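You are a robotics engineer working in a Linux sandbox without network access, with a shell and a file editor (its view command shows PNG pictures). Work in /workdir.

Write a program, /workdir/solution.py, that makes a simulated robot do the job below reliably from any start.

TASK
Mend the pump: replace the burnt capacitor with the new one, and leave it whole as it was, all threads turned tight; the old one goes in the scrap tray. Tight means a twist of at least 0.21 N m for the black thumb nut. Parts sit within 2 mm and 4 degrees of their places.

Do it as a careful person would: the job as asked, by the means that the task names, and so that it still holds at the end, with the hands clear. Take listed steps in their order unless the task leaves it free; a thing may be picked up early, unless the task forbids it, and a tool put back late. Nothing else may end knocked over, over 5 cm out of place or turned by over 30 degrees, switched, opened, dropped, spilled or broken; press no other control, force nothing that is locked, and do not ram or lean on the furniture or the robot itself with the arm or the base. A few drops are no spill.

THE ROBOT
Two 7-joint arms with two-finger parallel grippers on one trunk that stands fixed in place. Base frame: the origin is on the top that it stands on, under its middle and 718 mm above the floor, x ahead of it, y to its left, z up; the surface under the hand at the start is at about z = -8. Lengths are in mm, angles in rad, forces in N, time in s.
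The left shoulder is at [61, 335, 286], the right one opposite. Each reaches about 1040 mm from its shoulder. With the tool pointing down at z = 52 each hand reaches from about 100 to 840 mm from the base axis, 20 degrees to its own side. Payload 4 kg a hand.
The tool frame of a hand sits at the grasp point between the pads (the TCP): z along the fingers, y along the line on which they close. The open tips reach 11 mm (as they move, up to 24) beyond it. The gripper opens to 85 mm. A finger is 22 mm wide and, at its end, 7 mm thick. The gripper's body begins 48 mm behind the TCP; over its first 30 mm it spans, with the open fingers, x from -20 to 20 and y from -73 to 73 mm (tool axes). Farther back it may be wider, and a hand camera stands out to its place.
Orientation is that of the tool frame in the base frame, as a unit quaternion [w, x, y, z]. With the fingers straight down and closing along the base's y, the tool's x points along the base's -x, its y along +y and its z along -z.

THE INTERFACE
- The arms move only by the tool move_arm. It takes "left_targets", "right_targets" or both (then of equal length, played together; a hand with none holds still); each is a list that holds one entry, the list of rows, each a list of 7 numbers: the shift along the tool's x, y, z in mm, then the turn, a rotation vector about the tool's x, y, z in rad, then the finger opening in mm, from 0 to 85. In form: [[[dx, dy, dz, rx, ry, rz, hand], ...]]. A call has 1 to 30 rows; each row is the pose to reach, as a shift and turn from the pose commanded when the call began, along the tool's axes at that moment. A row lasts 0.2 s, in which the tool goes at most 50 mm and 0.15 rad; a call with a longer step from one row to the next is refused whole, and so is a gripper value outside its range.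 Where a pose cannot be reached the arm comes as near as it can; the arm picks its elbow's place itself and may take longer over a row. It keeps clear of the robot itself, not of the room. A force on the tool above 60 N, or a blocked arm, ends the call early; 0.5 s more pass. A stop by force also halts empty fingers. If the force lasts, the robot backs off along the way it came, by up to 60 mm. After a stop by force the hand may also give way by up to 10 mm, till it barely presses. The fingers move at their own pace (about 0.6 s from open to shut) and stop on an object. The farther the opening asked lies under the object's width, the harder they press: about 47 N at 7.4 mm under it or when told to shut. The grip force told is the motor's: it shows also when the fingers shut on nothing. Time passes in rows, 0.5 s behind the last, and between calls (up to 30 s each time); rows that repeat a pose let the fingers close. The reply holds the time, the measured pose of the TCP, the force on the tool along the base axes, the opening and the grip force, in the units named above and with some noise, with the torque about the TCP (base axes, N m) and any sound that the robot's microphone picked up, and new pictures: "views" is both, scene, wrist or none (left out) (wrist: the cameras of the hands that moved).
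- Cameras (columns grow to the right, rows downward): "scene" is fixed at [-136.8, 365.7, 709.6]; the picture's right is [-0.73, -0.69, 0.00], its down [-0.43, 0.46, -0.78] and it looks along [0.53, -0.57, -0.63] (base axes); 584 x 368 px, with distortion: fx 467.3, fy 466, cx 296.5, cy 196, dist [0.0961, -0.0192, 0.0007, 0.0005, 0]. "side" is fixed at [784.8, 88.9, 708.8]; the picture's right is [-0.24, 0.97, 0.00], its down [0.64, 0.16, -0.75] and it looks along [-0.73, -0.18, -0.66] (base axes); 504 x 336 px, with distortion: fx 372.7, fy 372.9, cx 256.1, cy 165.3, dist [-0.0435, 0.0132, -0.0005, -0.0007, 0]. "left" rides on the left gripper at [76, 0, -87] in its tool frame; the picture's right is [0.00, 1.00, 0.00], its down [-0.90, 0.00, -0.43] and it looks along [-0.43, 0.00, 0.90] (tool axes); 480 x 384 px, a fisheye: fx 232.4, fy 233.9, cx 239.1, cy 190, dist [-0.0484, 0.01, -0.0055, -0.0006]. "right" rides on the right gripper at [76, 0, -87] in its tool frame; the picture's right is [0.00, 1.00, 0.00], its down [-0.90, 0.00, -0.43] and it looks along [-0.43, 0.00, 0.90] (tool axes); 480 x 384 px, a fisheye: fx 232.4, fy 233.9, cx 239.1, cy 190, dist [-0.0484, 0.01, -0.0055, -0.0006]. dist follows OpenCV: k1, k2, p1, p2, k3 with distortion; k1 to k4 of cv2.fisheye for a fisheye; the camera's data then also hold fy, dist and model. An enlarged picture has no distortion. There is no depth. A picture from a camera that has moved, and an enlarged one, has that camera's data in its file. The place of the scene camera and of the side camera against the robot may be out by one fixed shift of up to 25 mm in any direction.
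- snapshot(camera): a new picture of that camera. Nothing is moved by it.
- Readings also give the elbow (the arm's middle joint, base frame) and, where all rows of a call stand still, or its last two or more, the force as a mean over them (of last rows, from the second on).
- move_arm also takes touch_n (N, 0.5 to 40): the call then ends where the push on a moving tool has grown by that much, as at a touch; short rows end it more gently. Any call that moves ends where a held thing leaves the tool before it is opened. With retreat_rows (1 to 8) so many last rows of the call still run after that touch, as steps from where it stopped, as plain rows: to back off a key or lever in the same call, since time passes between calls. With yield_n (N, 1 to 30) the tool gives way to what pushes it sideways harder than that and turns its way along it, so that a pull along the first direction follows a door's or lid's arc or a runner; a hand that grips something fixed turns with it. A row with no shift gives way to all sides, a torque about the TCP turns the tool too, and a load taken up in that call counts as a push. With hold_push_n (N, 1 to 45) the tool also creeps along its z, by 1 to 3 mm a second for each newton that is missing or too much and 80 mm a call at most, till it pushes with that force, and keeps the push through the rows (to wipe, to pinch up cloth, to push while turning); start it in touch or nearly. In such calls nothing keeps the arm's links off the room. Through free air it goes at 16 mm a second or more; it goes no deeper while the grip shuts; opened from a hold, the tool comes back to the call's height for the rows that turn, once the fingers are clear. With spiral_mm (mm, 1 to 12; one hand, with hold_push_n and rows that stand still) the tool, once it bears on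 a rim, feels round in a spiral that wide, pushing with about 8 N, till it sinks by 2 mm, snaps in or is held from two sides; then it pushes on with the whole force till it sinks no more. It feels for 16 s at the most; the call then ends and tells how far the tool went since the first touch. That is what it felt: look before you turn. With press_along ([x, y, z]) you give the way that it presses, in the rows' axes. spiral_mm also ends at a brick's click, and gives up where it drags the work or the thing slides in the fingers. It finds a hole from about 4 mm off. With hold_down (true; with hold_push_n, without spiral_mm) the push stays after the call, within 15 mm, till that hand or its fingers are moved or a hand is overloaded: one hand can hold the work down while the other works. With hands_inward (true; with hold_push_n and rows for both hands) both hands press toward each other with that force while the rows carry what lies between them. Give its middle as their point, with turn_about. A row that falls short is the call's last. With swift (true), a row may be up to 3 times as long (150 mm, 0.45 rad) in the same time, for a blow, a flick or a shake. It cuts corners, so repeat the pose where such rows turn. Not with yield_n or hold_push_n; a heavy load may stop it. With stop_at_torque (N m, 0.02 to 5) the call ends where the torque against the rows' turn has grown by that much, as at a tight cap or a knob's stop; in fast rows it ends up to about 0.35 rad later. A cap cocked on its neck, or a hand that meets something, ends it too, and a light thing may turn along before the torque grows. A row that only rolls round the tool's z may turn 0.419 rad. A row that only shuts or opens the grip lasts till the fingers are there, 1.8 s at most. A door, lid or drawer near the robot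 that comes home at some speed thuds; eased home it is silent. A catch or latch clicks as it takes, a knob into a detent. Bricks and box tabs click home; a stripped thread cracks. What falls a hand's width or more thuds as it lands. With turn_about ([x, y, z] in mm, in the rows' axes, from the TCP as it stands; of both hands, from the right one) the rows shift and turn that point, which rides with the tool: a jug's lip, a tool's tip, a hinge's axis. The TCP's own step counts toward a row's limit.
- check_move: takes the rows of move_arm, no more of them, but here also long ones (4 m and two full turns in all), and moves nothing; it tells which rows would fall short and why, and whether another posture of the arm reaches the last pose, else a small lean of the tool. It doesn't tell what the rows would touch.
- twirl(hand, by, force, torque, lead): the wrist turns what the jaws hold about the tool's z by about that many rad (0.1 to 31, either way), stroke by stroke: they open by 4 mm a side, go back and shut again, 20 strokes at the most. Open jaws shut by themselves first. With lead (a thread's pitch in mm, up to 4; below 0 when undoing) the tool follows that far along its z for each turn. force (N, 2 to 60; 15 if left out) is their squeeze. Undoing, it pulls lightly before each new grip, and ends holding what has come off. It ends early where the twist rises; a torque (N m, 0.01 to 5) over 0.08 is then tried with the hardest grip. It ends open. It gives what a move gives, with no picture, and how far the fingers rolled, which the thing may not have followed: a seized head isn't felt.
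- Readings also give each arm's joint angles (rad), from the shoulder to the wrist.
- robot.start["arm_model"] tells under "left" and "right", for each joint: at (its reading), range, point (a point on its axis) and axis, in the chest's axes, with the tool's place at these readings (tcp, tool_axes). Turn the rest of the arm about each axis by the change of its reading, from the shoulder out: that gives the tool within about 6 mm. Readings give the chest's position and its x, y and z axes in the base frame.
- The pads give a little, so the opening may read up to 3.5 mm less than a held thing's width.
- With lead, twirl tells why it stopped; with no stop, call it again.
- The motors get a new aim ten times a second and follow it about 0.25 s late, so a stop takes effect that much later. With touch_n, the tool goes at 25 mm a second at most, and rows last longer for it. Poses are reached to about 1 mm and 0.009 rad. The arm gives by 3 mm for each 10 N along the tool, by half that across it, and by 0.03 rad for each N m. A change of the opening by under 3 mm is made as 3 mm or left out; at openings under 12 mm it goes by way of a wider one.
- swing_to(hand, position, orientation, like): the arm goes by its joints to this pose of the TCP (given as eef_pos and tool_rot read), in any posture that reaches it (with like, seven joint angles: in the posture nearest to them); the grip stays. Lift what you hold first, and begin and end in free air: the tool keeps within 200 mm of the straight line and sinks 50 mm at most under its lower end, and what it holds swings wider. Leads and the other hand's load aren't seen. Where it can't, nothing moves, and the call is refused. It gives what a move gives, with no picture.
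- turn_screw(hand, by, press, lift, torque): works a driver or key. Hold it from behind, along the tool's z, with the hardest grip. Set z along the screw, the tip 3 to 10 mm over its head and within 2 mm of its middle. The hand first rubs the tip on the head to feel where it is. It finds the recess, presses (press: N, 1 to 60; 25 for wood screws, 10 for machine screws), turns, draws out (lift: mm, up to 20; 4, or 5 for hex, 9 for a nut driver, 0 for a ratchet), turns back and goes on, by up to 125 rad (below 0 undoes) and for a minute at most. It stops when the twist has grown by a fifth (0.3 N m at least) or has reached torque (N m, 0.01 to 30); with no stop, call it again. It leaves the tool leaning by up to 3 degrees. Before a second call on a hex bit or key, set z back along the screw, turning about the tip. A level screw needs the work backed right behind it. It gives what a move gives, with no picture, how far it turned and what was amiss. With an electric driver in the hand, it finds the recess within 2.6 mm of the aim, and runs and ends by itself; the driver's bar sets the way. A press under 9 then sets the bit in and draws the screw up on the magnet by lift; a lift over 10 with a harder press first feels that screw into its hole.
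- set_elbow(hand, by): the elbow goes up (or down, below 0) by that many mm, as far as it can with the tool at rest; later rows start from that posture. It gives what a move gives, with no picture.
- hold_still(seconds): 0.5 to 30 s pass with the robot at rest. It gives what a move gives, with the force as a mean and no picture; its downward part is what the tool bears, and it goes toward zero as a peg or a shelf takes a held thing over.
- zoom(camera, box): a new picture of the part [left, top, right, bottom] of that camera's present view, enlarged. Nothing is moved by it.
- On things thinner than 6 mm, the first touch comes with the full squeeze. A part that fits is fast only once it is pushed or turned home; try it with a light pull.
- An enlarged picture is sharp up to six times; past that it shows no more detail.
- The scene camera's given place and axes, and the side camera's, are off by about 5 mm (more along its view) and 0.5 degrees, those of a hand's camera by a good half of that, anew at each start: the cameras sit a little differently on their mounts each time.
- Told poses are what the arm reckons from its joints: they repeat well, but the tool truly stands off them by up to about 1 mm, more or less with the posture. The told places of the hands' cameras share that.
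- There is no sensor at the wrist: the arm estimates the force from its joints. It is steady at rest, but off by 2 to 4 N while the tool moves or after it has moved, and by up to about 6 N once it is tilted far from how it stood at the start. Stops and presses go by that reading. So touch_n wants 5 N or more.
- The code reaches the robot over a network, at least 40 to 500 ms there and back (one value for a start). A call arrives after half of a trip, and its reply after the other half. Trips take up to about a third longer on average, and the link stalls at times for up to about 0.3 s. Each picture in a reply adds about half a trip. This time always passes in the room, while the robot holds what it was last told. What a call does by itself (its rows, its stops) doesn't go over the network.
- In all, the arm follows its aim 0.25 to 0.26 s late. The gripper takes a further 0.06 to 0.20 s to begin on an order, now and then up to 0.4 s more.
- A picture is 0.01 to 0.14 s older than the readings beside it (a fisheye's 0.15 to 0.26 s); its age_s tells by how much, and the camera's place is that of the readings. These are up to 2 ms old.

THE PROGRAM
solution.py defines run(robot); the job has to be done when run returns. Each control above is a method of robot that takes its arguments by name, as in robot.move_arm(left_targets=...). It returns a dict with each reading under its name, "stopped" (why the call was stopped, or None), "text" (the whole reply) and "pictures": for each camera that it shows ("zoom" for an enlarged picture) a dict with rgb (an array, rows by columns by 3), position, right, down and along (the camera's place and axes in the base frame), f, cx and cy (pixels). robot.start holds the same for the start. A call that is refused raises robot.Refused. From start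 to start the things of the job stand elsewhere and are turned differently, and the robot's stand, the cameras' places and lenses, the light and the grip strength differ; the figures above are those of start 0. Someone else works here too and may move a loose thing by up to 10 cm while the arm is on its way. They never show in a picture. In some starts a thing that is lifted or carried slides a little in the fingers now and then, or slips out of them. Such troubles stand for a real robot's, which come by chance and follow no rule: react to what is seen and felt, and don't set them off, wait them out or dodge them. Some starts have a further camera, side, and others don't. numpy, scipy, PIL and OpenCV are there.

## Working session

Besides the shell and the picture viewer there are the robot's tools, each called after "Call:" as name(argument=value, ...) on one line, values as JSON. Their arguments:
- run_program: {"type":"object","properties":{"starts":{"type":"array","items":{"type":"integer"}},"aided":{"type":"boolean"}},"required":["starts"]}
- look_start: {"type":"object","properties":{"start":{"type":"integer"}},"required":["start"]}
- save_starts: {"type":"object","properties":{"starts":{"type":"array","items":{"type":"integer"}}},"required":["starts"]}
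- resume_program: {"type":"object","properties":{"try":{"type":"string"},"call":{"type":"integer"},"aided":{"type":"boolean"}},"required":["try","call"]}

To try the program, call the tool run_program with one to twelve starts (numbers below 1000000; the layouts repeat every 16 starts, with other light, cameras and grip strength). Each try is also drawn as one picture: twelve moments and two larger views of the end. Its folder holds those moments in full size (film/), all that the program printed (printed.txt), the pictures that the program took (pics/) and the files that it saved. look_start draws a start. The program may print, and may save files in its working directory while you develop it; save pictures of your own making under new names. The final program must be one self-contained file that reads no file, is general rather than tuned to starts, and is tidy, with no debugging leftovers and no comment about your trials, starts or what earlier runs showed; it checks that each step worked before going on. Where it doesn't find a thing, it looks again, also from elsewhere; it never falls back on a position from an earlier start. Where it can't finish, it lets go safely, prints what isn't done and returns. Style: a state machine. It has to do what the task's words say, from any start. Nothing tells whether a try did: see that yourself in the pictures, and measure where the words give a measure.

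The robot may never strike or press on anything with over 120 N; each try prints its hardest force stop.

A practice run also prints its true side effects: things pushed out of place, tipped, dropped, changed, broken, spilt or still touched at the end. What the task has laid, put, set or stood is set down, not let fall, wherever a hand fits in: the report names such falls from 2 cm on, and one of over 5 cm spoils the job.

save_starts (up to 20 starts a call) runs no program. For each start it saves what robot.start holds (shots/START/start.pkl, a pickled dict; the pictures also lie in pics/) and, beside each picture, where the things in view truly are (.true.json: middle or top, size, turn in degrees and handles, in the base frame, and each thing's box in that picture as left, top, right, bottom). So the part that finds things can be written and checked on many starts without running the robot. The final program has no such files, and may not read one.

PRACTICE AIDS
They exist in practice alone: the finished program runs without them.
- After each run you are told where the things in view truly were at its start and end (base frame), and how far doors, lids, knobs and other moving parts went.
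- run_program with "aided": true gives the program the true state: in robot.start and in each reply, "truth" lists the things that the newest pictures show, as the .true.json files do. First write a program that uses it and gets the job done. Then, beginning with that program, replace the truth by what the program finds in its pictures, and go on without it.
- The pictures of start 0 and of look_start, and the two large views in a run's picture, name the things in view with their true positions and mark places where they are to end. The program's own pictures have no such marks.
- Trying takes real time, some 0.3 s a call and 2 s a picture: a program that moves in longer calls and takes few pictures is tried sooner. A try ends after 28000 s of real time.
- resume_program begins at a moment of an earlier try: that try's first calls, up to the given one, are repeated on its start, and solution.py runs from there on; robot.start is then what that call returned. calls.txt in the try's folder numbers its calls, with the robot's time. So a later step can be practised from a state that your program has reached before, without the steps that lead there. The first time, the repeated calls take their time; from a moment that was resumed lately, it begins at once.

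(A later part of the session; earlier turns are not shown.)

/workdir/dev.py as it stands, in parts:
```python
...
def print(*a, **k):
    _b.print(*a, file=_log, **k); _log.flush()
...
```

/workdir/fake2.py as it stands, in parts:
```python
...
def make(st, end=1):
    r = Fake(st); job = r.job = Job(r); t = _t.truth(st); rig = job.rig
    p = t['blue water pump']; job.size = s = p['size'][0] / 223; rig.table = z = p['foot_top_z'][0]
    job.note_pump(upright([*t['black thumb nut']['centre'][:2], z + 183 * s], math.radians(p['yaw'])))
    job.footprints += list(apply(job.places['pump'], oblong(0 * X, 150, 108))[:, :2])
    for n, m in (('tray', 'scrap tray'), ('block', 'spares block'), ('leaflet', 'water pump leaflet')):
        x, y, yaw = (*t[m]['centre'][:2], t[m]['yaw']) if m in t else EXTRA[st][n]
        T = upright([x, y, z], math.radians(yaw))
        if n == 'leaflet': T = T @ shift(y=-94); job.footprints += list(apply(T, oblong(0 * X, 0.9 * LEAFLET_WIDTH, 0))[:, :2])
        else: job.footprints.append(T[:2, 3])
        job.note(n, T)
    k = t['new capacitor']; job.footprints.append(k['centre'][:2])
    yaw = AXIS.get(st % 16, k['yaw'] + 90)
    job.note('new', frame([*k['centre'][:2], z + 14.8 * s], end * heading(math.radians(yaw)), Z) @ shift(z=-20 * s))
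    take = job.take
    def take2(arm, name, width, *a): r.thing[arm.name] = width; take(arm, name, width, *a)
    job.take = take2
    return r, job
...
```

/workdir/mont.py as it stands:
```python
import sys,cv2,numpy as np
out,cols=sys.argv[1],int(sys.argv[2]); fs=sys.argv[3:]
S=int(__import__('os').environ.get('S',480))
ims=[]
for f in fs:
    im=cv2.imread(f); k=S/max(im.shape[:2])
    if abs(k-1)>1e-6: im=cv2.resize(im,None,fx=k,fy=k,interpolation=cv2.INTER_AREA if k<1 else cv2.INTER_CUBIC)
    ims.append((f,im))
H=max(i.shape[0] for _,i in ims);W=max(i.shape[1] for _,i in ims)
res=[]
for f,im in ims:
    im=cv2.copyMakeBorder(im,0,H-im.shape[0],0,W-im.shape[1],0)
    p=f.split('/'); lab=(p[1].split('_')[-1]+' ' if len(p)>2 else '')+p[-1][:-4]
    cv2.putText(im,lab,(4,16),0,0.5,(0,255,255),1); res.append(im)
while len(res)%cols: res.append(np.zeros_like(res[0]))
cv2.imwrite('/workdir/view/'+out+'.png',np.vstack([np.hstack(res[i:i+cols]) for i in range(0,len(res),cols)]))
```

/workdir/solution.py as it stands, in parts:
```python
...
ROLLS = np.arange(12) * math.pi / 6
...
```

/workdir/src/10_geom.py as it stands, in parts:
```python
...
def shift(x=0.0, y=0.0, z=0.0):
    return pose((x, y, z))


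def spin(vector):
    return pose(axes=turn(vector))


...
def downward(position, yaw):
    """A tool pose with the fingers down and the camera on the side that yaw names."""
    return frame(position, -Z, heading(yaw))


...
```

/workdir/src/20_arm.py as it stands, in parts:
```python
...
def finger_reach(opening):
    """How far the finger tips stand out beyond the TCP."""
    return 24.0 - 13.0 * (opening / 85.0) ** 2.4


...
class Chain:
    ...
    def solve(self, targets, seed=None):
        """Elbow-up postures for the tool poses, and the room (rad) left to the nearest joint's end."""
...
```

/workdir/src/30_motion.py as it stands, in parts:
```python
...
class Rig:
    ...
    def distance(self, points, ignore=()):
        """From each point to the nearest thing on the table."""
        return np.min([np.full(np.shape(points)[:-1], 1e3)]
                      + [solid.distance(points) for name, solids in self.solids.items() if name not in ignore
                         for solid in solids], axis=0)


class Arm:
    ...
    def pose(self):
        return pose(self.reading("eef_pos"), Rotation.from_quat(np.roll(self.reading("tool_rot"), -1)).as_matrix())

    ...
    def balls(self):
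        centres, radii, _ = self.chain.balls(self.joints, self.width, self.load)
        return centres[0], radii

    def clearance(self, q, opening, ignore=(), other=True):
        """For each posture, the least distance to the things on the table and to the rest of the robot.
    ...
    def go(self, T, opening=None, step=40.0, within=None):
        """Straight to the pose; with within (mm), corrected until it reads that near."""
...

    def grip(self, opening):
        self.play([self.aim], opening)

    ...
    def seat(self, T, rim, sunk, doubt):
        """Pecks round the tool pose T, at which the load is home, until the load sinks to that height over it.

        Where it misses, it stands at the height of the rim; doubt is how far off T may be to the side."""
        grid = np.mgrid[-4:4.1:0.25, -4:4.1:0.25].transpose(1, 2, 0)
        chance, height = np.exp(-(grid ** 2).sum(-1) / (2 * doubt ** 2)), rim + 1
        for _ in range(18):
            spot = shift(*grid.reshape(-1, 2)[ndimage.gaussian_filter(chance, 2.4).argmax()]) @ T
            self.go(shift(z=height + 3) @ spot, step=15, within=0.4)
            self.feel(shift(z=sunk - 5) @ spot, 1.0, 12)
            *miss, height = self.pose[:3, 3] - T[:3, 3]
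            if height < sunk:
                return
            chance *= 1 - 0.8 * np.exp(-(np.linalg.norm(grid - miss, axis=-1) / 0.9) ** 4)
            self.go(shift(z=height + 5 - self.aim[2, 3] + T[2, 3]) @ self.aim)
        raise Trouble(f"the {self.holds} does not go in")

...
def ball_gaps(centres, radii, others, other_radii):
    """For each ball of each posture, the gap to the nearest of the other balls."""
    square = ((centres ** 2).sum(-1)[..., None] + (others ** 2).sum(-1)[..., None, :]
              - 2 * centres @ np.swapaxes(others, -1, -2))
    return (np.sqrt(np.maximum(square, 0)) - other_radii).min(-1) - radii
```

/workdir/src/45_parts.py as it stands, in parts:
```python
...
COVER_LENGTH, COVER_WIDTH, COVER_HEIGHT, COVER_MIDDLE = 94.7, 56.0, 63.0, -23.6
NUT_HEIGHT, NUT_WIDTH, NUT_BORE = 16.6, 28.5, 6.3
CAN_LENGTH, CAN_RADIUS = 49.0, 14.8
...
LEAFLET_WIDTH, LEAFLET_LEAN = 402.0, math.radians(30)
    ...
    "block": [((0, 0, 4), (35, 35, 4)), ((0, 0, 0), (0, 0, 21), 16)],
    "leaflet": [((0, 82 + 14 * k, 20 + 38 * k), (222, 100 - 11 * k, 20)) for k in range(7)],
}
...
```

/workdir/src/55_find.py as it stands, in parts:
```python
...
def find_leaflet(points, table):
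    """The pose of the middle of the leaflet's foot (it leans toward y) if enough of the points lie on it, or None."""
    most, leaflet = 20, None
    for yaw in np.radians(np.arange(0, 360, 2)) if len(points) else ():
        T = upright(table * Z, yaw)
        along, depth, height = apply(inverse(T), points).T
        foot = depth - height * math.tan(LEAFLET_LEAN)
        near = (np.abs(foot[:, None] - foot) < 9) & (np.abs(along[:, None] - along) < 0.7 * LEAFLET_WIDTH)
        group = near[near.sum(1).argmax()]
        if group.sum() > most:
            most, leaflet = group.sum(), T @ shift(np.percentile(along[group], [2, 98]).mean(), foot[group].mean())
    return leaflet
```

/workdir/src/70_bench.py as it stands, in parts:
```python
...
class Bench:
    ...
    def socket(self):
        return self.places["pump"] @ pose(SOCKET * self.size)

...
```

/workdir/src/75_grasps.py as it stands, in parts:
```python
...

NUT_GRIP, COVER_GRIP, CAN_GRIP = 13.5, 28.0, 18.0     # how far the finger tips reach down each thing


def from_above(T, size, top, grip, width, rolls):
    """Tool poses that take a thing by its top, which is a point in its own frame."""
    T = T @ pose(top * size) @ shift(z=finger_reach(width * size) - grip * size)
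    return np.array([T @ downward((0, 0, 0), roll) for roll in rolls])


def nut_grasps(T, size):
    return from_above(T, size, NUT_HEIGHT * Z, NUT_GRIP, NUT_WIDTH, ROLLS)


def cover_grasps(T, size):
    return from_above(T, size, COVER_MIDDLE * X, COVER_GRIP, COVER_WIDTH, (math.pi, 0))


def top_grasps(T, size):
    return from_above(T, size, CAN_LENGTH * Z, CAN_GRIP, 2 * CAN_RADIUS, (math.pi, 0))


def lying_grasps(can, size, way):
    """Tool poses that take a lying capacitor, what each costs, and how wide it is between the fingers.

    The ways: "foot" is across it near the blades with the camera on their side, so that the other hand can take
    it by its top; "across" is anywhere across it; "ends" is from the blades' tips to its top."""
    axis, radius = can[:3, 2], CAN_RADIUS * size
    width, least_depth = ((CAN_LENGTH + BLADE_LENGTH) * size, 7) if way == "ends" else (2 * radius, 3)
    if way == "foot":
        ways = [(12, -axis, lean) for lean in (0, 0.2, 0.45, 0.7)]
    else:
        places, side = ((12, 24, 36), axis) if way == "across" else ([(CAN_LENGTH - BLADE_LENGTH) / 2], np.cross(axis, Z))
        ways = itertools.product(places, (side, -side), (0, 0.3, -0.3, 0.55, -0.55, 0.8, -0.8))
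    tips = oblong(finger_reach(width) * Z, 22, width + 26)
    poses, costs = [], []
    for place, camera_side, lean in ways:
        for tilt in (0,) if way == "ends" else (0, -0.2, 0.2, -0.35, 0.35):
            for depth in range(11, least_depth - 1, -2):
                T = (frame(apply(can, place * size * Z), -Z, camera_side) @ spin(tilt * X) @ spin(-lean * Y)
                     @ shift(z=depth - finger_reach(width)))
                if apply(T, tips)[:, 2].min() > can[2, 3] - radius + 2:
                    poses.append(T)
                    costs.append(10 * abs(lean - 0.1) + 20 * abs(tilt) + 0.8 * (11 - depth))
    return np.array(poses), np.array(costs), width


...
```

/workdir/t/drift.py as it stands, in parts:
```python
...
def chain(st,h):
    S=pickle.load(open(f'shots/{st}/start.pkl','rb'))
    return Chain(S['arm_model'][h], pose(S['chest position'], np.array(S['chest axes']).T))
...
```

```bash
cd /workdir && cat > t/l4.py <<'EOF'
import sys; sys.path.insert(0,'/workdir')
from fake2 import *
r,job=make(4); s=job.size; P=job.places['pump']; rig=job.rig
ig=('nut','cover','stud',*CANS)
print(s,P[:3,3],job.socket[:3,3])
for arm in rig.arms:
    print(arm.name, arm.chain.range.T)
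    for nm,poses,op in (('nut',nut_grasps(P,s)[::3],45),('cover',cover_grasps(P,s),75),('top',top_grasps(job.socket,s),44)):
        for T in poses:
            for back in (0,60):
                q,room=arm.chain.solve(T@shift(z=-back))
                centres,radii,n=arm.chain.balls(q,op)
                print(nm,back,T[:3,3].round(),q[0].round(2),room.round(2),'clear',arm.clearance(q,op,ig,False).round(),'self',(ball_gaps(centres[:,:n],radii[:n],centres[:,n+9:],radii[n+9:])).min().round(), 'things',(rig.distance(centres[:,:n+6],ig)-radii[:n+6]).min().round())
EOF
OMP_NUM_THREADS=1 python3 t/l4.py; S=584 python3 mont.py l4 2 shots/4/pics/*.png; ls shots/4/pics runs/008_start4 | head -80
```

```text
1.0896860986547086 [207.   384.   189.41] [192.82 340.37 126.43]
left [[-3.05 -2.2  -3.05  0.03 -3.05 -2.04 -3.05]
 [ 3.05  2.2   3.05  2.53  3.05  2.04  3.05]]
nut 0 [207. 384. 216.] [-0.36 -0.26  0.    2.39 -0.    1.01 -0.9 ] [0.27] clear [42.] self 54.0 things 67.0
nut 60 [207. 384. 216.] [-0.36 -0.35  0.    2.23 -0.    1.26 -0.9 ] [0.6] clear [51.] self 63.0 things 127.0
nut 0 [207. 384. 216.] [-0.36 -0.26  0.    2.39 -0.    1.01 -2.47] [0.27] clear [20.] self 32.0 things 67.0
nut 60 [207. 384. 216.] [-0.36 -0.35  0.    2.23 -0.    1.26 -2.47] [0.59] clear [39.] self 51.0 things 127.0
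nut 0 [207. 384. 216.] [-0.36 -0.26  0.    2.39 -0.    1.01  2.25] [0.27] clear [37.] self 49.0 things 67.0
nut 60 [207. 384. 216.] [-0.36 -0.35  0.    2.23 -0.    1.26  2.25] [0.61] clear [51.] self 63.0 things 127.0
nut 0 [207. 384. 216.] [-0.36 -0.26  0.    2.39 -0.    1.01  0.68] [0.27] clear [34.] self 46.0 things 67.0
nut 60 [207. 384. 216.] [-0.36 -0.35  0.    2.23 -0.    1.26  0.68] [0.6] clear [54.] self 66.0 things 127.0
cover 0 [199. 360. 177.] [-0.22 -0.22  0.    2.52 -0.    0.84  2.1 ] [0.02] clear [18.] self 30.0 things 37.0
cover 60 [199. 360. 177.] [-0.22 -0.34  0.    2.36 -0.    1.13  2.1 ] [0.34] clear [19.] self 31.0 things 96.0
cover 0 [199. 360. 177.] [-0.22 -0.22  0.    2.52 -0.    0.84 -1.04] [0.02] clear [18.] self 30.0 things 37.0
cover 60 [199. 360. 177.] [-0.22 -0.34  0.    2.36 -0.    1.13 -1.04] [0.34] clear [19.] self 31.0 things 96.0
top 0 [193. 340. 183.] [-0.09 -0.26  0.    2.52 -0.    0.88  1.97] [0.02] clear [12.] self 24.0 things 34.0
top 60 [193. 340. 183.] [-0.09 -0.38  0.    2.36 -0.    1.16  1.97] [0.35] clear [14.] self 26.0 things 94.0
top 0 [193. 340. 183.] [-0.09 -0.26  0.    2.52 -0.    0.88 -1.17] [0.02] clear [12.] self 24.0 things 34.0
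top 60 [193. 340. 183.] [-0.09 -0.38  0.    2.36 -0.    1.16 -1.17] [0.35] clear [14.] self 26.0 things 94.0
right [[-3.05 -2.2  -3.05  0.03 -3.05 -2.04 -3.05]
 [ 3.05  2.2   3.05  2.53  3.05  2.04  3.05]]
nut 0 [207. 384. 216.] [ 1.37  1.19  0.    0.14 -0.    1.81 -0.11] [-1.] clear [27.] self 350.0 things 55.0
nut 60 [207. 384. 216.] [ 1.37  1.12  0.    0.14 -0.    1.88 -0.11] [-1.] clear [24.] self 335.0 things 105.0
nut 0 [207. 384. 216.] [ 1.37  1.19  0.    0.14 -0.    1.81  1.46] [-1.] clear [-4.] self 370.0 things 55.0
nut 60 [207. 384. 216.] [ 1.37  1.12  0.    0.14 -0.    1.88  1.46] [-1.] clear [10.] self 353.0 things 105.0
nut 0 [207. 384. 216.] [ 1.37  1.19  0.    0.14 -0.    1.81  3.03] [-1.] clear [27.] self 321.0 things 55.0
nut 60 [207. 384. 216.] [ 1.37  1.12  0.    0.14 -0.    1.88  3.03] [-1.] clear [24.] self 306.0 things 105.0
nut 0 [207. 384. 216.] [ 1.37  1.19  0.    0.14 -0.    1.81 -1.68] [-1.] clear [15.] self 370.0 things 55.0
nut 60 [207. 384. 216.] [ 1.37  1.12  0.    0.14 -0.    1.88 -1.68] [-1.] clear [27.] self 353.0 things 105.0
cover 0 [199. 360. 177.] [ 1.37  1.21  0.    0.2  -0.    1.74  3.03] [-0.05] clear [18.] self 331.0 things 37.0
cover 60 [199. 360. 177.] [ 1.37  1.25  0.   -0.08 -0.    1.97  3.03] [-1.] clear [15.] self 304.0 things 90.0
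cover 0 [199. 360. 177.] [ 1.37  1.21  0.    0.2  -0.    1.73 -0.11] [-0.05] clear [18.] self 360.0 things 37.0
cover 60 [199. 360. 177.] [ 1.37  1.25  0.   -0.08 -0.    1.97 -0.11] [-1.] clear [15.] self 333.0 things 90.0
top 0 [193. 340. 183.] [ 1.37  1.07  0.    0.48 -0.    1.59  3.02] [0.03] clear [12.] self 331.0 things 34.0
top 60 [193. 340. 183.] [ 1.37  1.15  0.    0.13 -0.    1.87  3.02] [-0.12] clear [19.] self 309.0 things 94.0
top 0 [193. 340. 183.] [ 1.37  1.07  0.    0.49 -0.    1.59 -0.12] [0.24] clear [12.] self 360.0 things 34.0
top 60 [193. 340. 183.] [ 1.37  1.14  0.    0.13 -0.    1.87 -0.12] [-0.12] clear [19.] self 338.0 things 94.0
runs/008_start4:
c0left.pkl
c0left.png
c1left.pkl
c1left.png
c2left.pkl
c2left.png
c3left.pkl
c3left.png
c4left.pkl
c4left.png
c6left.pkl
c6left.png
c7left.pkl
c7left.png
calls.txt
film
film.png
pics
printed.txt
s0left.pkl
s0left.png
s0right.pkl
s0right.png
s1left.pkl
s1left.png
s1right.pkl
s1right.png
s2left.pkl
s2left.png
s2right.pkl
s2right.png
solution.py

shots/4/pics:
000_left.json
000_left.png
000_left.true.json
000_right.json
000_right.png
000_right.true.json
000_scene.json
000_scene.png
000_scene.true.json
000_side.json
000_side.png
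000_side.true.json
```

View /workdir/view/l4.png

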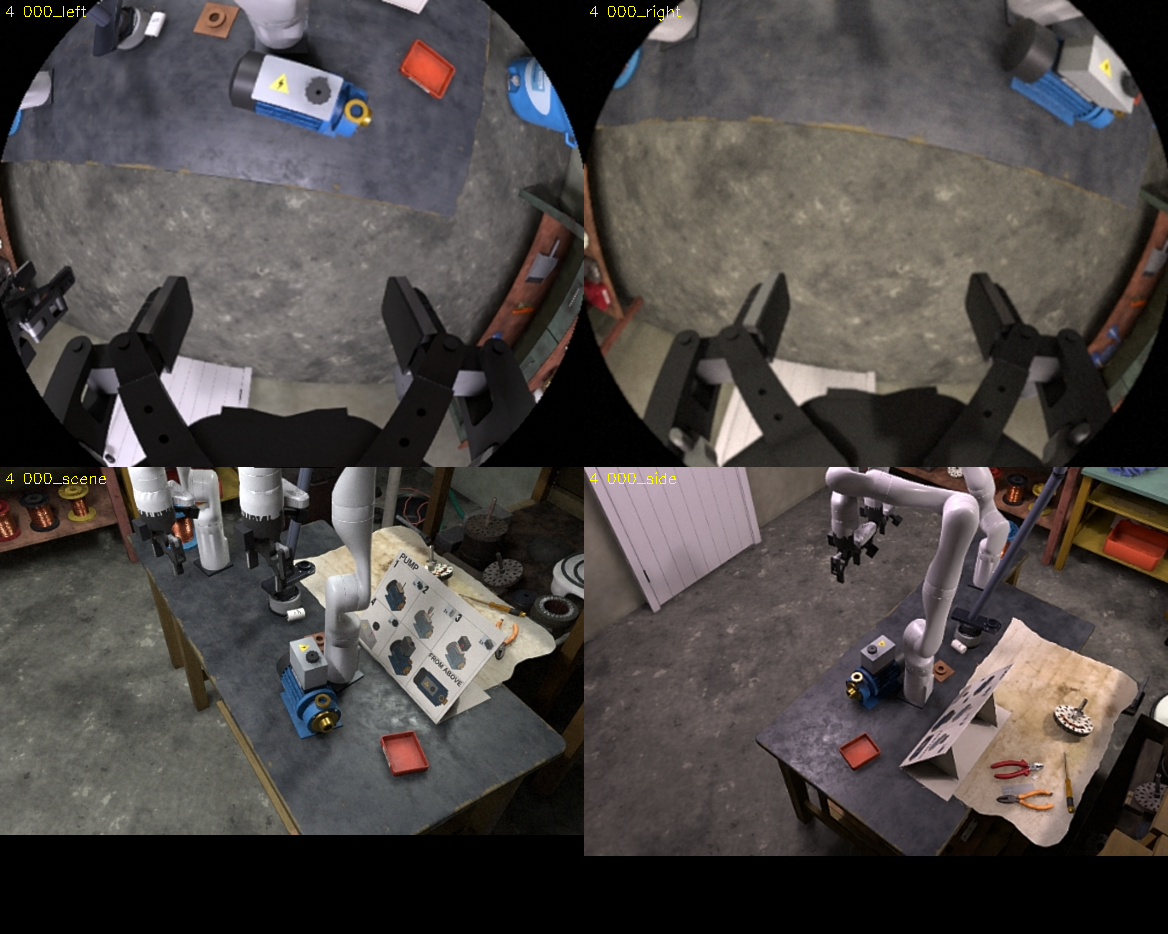

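```bash
cd /workdir && ls runs/008_start6 runs/008_start8 | tr '\n' ' '; S=520 python3 mont.py l6 3 shots/6/pics/000_scene.png runs/008_start6/s1left.png runs/008_start6/s2left.png shots/8/pics/000_scene.png shots/8/pics/000_left.png shots/8/pics/000_right.png
```

```text
runs/008_start6: c0left.pkl c0left.png c0right.pkl c0right.png c1left.pkl c1left.png c1right.pkl c1right.png c2left.pkl c2left.png c2right.pkl c2right.png c3left.pkl c3left.png c3right.pkl c3right.png c4left.pkl c4left.png c4right.pkl c4right.png c5left.pkl c5left.png c5right.pkl c5right.png c6left.pkl c6left.png c6right.pkl c6right.png c7left.pkl c7left.png c7right.pkl c7right.png calls.txt film film.png pics printed.txt s0left.pkl s0left.png s0right.pkl s0right.png s1left.pkl s1left.png s1right.pkl s1right.png s2left.pkl s2left.png s2right.pkl s2right.png solution.py  runs/008_start8: c0left.pkl c0left.png c0right.pkl c0right.png c1left.pkl c1left.png c1right.pkl c1right.png c2left.pkl c2left.png c2right.pkl c2right.png c3left.pkl c3left.png c3right.pkl c3right.png c4left.pkl c4left.png c4right.pkl c4right.png c5left.pkl c5left.png c5right.pkl c5right.png c6left.pkl c6left.png c6right.pkl c6right.png c7left.pkl c7left.png c7right.pkl c7right.png calls.txt film film.png pics printed.txt s0left.pkl s0left.png s0right.pkl s0right.png s1left.pkl s1left.png s1right.pkl s1right.png s2left.pkl s2left.png s2right.pkl s2right.png solution.py 
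```

View /workdir/view/l6.png

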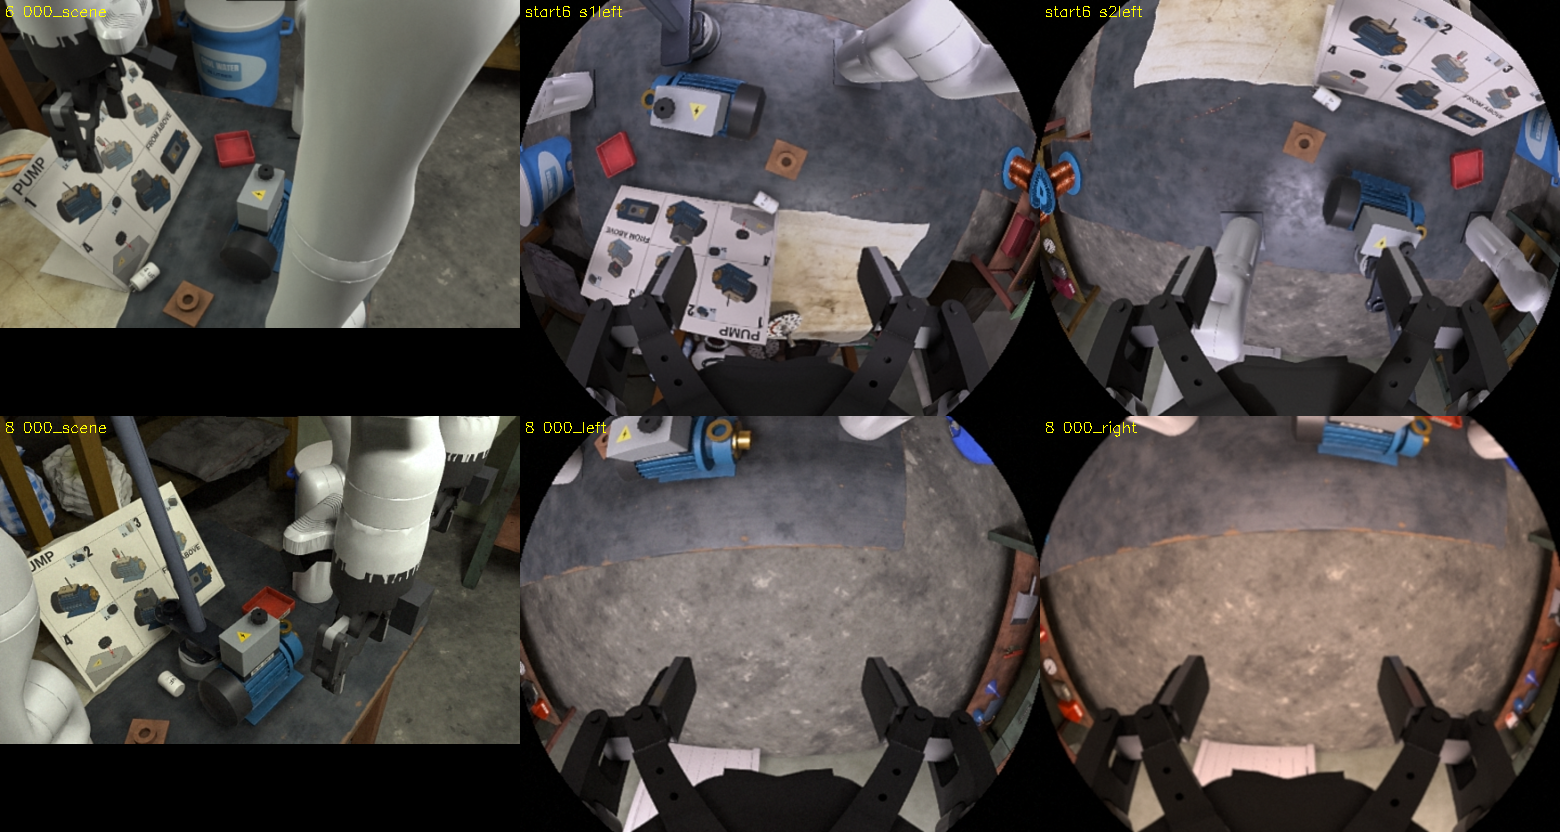

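```bash
cd /workdir && cp -r src /tmp/src_bak1 && python3 - <<'EOF'
import re
def sub(f, a, b, n=1):
    s=open(f).read(); assert s.count(a)>=1, (f,a); 
    if n==1: assert s.count(a)==1, (f,a,s.count(a))
    open(f,'w').write(s.replace(a,b))
sub('src/45_parts.py','''    "leaflet": [((0, 82 + 14 * k, 20 + 38 * k), (222, 100 - 11 * k, 20)) for k in range(7)],''','''    "leaflet": [((0, 80, 150), (222, 80, 158))],''')
sub('src/55_find.py','''    """The pose of the middle of the leaflet's foot (it leans toward y) if enough of the points lie on it, or None."""''','''    """The pose of the middle of the leaflet's foot (z runs up its face) if enough of the points lie on it, or None."""''')
sub('src/55_find.py','''            most, leaflet = group.sum(), T @ shift(np.percentile(along[group], [2, 98]).mean(), foot[group].mean())
''','''            middle = np.percentile(along[group], [2, 98]).mean()
            most, leaflet = group.sum(), T @ shift(middle, foot[group].mean()) @ spin(-LEAFLET_LEAN * X)
''')
sub('src/30_motion.py','''    def grip(self, opening):''','''    def rise(self, distance, step=40.0):
        self.go(shift(z=distance) @ self.aim, step=step)

    def grip(self, opening):''')
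sub('src/30_motion.py','''            self.go(shift(z=height + 5 - self.aim[2, 3] + T[2, 3]) @ self.aim)
''','''            self.rise(height + 5 - self.aim[2, 3] + T[2, 3])
''')
s=open('src/75_grasps.py').read()
a=s.index('def from_above'); b=s.index('def lying_grasps')
s=s[:a]+'''def from_above(T, size, top, grip, width, rolls, leans=(0,)):
    """Tool poses that take a thing by its top, which is a point in its own frame; and what each costs."""
    ways = np.array(list(itertools.product(rolls, leans)))
    T = T @ pose(top * size - grip * size * Z)
    poses = [T @ downward(2 * abs(lean) * Z, roll) @ spin(lean * Y) @ shift(z=-finger_reach(width * size)) for roll, lean in ways]
    return np.array(poses), 40 * np.abs(ways[:, 1]) + 3 * (ways[:, 0] != rolls[0])


def nut_grasps(T, size):
    return from_above(T, size, NUT_HEIGHT * Z, NUT_GRIP, NUT_WIDTH, ROLLS)[0]


def cover_grasps(T, size):
    return from_above(T, size, COVER_MIDDLE * X, COVER_GRIP, COVER_WIDTH, (math.pi, 0), LEANS)


def top_grasps(T, size):
    return from_above(T, size, CAN_LENGTH * Z, CAN_GRIP, 2 * CAN_RADIUS, (math.pi, 0), LEANS)


'''+s[b:]
s=s.replace('''# how far the finger tips reach down each thing
''','''# how far the finger tips reach down each thing
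LEANS = (0, 0.2, -0.2, 0.35, -0.35)                  # about the line on which the fingers close
''')
open('src/75_grasps.py','w').write(s)
s=open('fake2.py').read()
s=s.replace("T = T @ shift(y=-94);","T = T @ shift(y=-94) @ spin(-LEAFLET_LEAN * X);")
open('fake2.py','w').write(s)
EOF
cat > t/l4.py <<'EOF'
import sys; sys.path.insert(0,'/workdir')
from fake2 import *
r,job=make(4); s=job.size; P=job.places['pump']; rig=job.rig
ig=('nut','cover','stud',*CANS)
for arm in rig.arms[:1]:
    for nm,(poses,c),op in (('cover',cover_grasps(P,s),75),('top',top_grasps(job.socket,s),44)):
        for T in poses:
            for back in (0,):
                q,room=arm.chain.solve(T@shift(z=-back))
                centres,radii,n=arm.chain.balls(q,op)
                print(nm,back,T[:3,3].round(),q[0].round(2),room.round(2),'clear',arm.clearance(q,op,ig,False).round(),'self',(ball_gaps(centres[:,:n],radii[:n],centres[:,n+9:],radii[n+9:])).min().round(), 'things',(rig.distance(centres[:,:n+6],ig)-radii[:n+6]).min().round())
EOF
OMP_NUM_THREADS=1 python3 t/l4.py
```

```text
cover 0 [199. 360. 177.] [-0.22 -0.22  0.    2.52 -0.    0.84  2.1 ] [0.02] clear [18.] self 30.0 things 37.0
cover 0 [200. 363. 177.] [-0.53 -0.09  0.    2.45 -0.17  0.93  2.52] [0.16] clear [28.] self 40.0 things 36.0
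cover 0 [198. 356. 177.] [ 0.25 -0.26  0.    2.57  0.27  0.84  1.45] [-0.08] clear [8.] self 20.0 things 36.0
cover 0 [201. 365. 177.] [-0.67  0.04  0.    2.39 -0.22  1.01  2.71] [0.27] clear [35.] self 47.0 things 35.0
cover 0 [197. 354. 177.] [ 0.63 -0.2   0.    2.59  0.43  0.91  0.97] [-0.13] clear [1.] self 13.0 things 35.0
cover 0 [199. 360. 177.] [-0.22 -0.22  0.    2.52 -0.    0.84 -1.04] [0.02] clear [18.] self 30.0 things 37.0
cover 0 [198. 356. 177.] [ 0.25 -0.26  0.    2.57  0.27  0.84 -1.69] [-0.08] clear [8.] self 20.0 things 36.0
cover 0 [200. 363. 177.] [-0.53 -0.09  0.    2.45 -0.17  0.93 -0.62] [0.16] clear [29.] self 41.0 things 36.0
cover 0 [197. 354. 177.] [ 0.63 -0.2   0.    2.59  0.43  0.91 -2.18] [-0.13] clear [1.] self 13.0 things 35.0
cover 0 [201. 365. 177.] [-0.67  0.04  0.    2.39 -0.22  1.02 -0.44] [0.27] clear [35.] self 47.0 things 35.0
top 0 [193. 340. 183.] [-0.09 -0.26  0.    2.52 -0.    0.88  1.97] [0.02] clear [12.] self 24.0 things 34.0
top 0 [194. 345. 183.] [-0.45 -0.14  0.    2.47 -0.18  0.96  2.45] [0.12] clear [22.] self 34.0 things 33.0
top 0 [191. 336. 183.] [ 0.42 -0.28  0.    2.55  0.25  0.9   1.3 ] [-0.05] clear [5.] self 17.0 things 33.0
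top 0 [195. 348. 182.] [-0.62 -0.01  0.    2.42 -0.24  1.03  2.66] [0.22] clear [29.] self 41.0 things 32.0
top 0 [190. 333. 182.] [ 0.78 -0.19  0.    2.56  0.38  0.97  0.86] [-0.07] clear [1.] self 13.0 things 32.0
top 0 [193. 340. 183.] [-0.09 -0.26  0.    2.52 -0.    0.88 -1.17] [0.02] clear [12.] self 24.0 things 34.0
top 0 [191. 336. 183.] [ 0.42 -0.28  0.    2.55  0.25  0.9  -1.84] [-0.05] clear [5.] self 17.0 things 33.0
top 0 [194. 345. 183.] [-0.45 -0.14  0.    2.47 -0.18  0.96 -0.69] [0.12] clear [22.] self 34.0 things 33.0
top 0 [190. 333. 182.] [ 0.78 -0.19  0.    2.56  0.38  0.97 -2.28] [-0.07] clear [1.] self 13.0 things 32.0
top 0 [195. 348. 182.] [-0.62 -0.01  0.    2.42 -0.24  1.03 -0.48] [0.22] clear [29.] self 41.0 things 32.0
```

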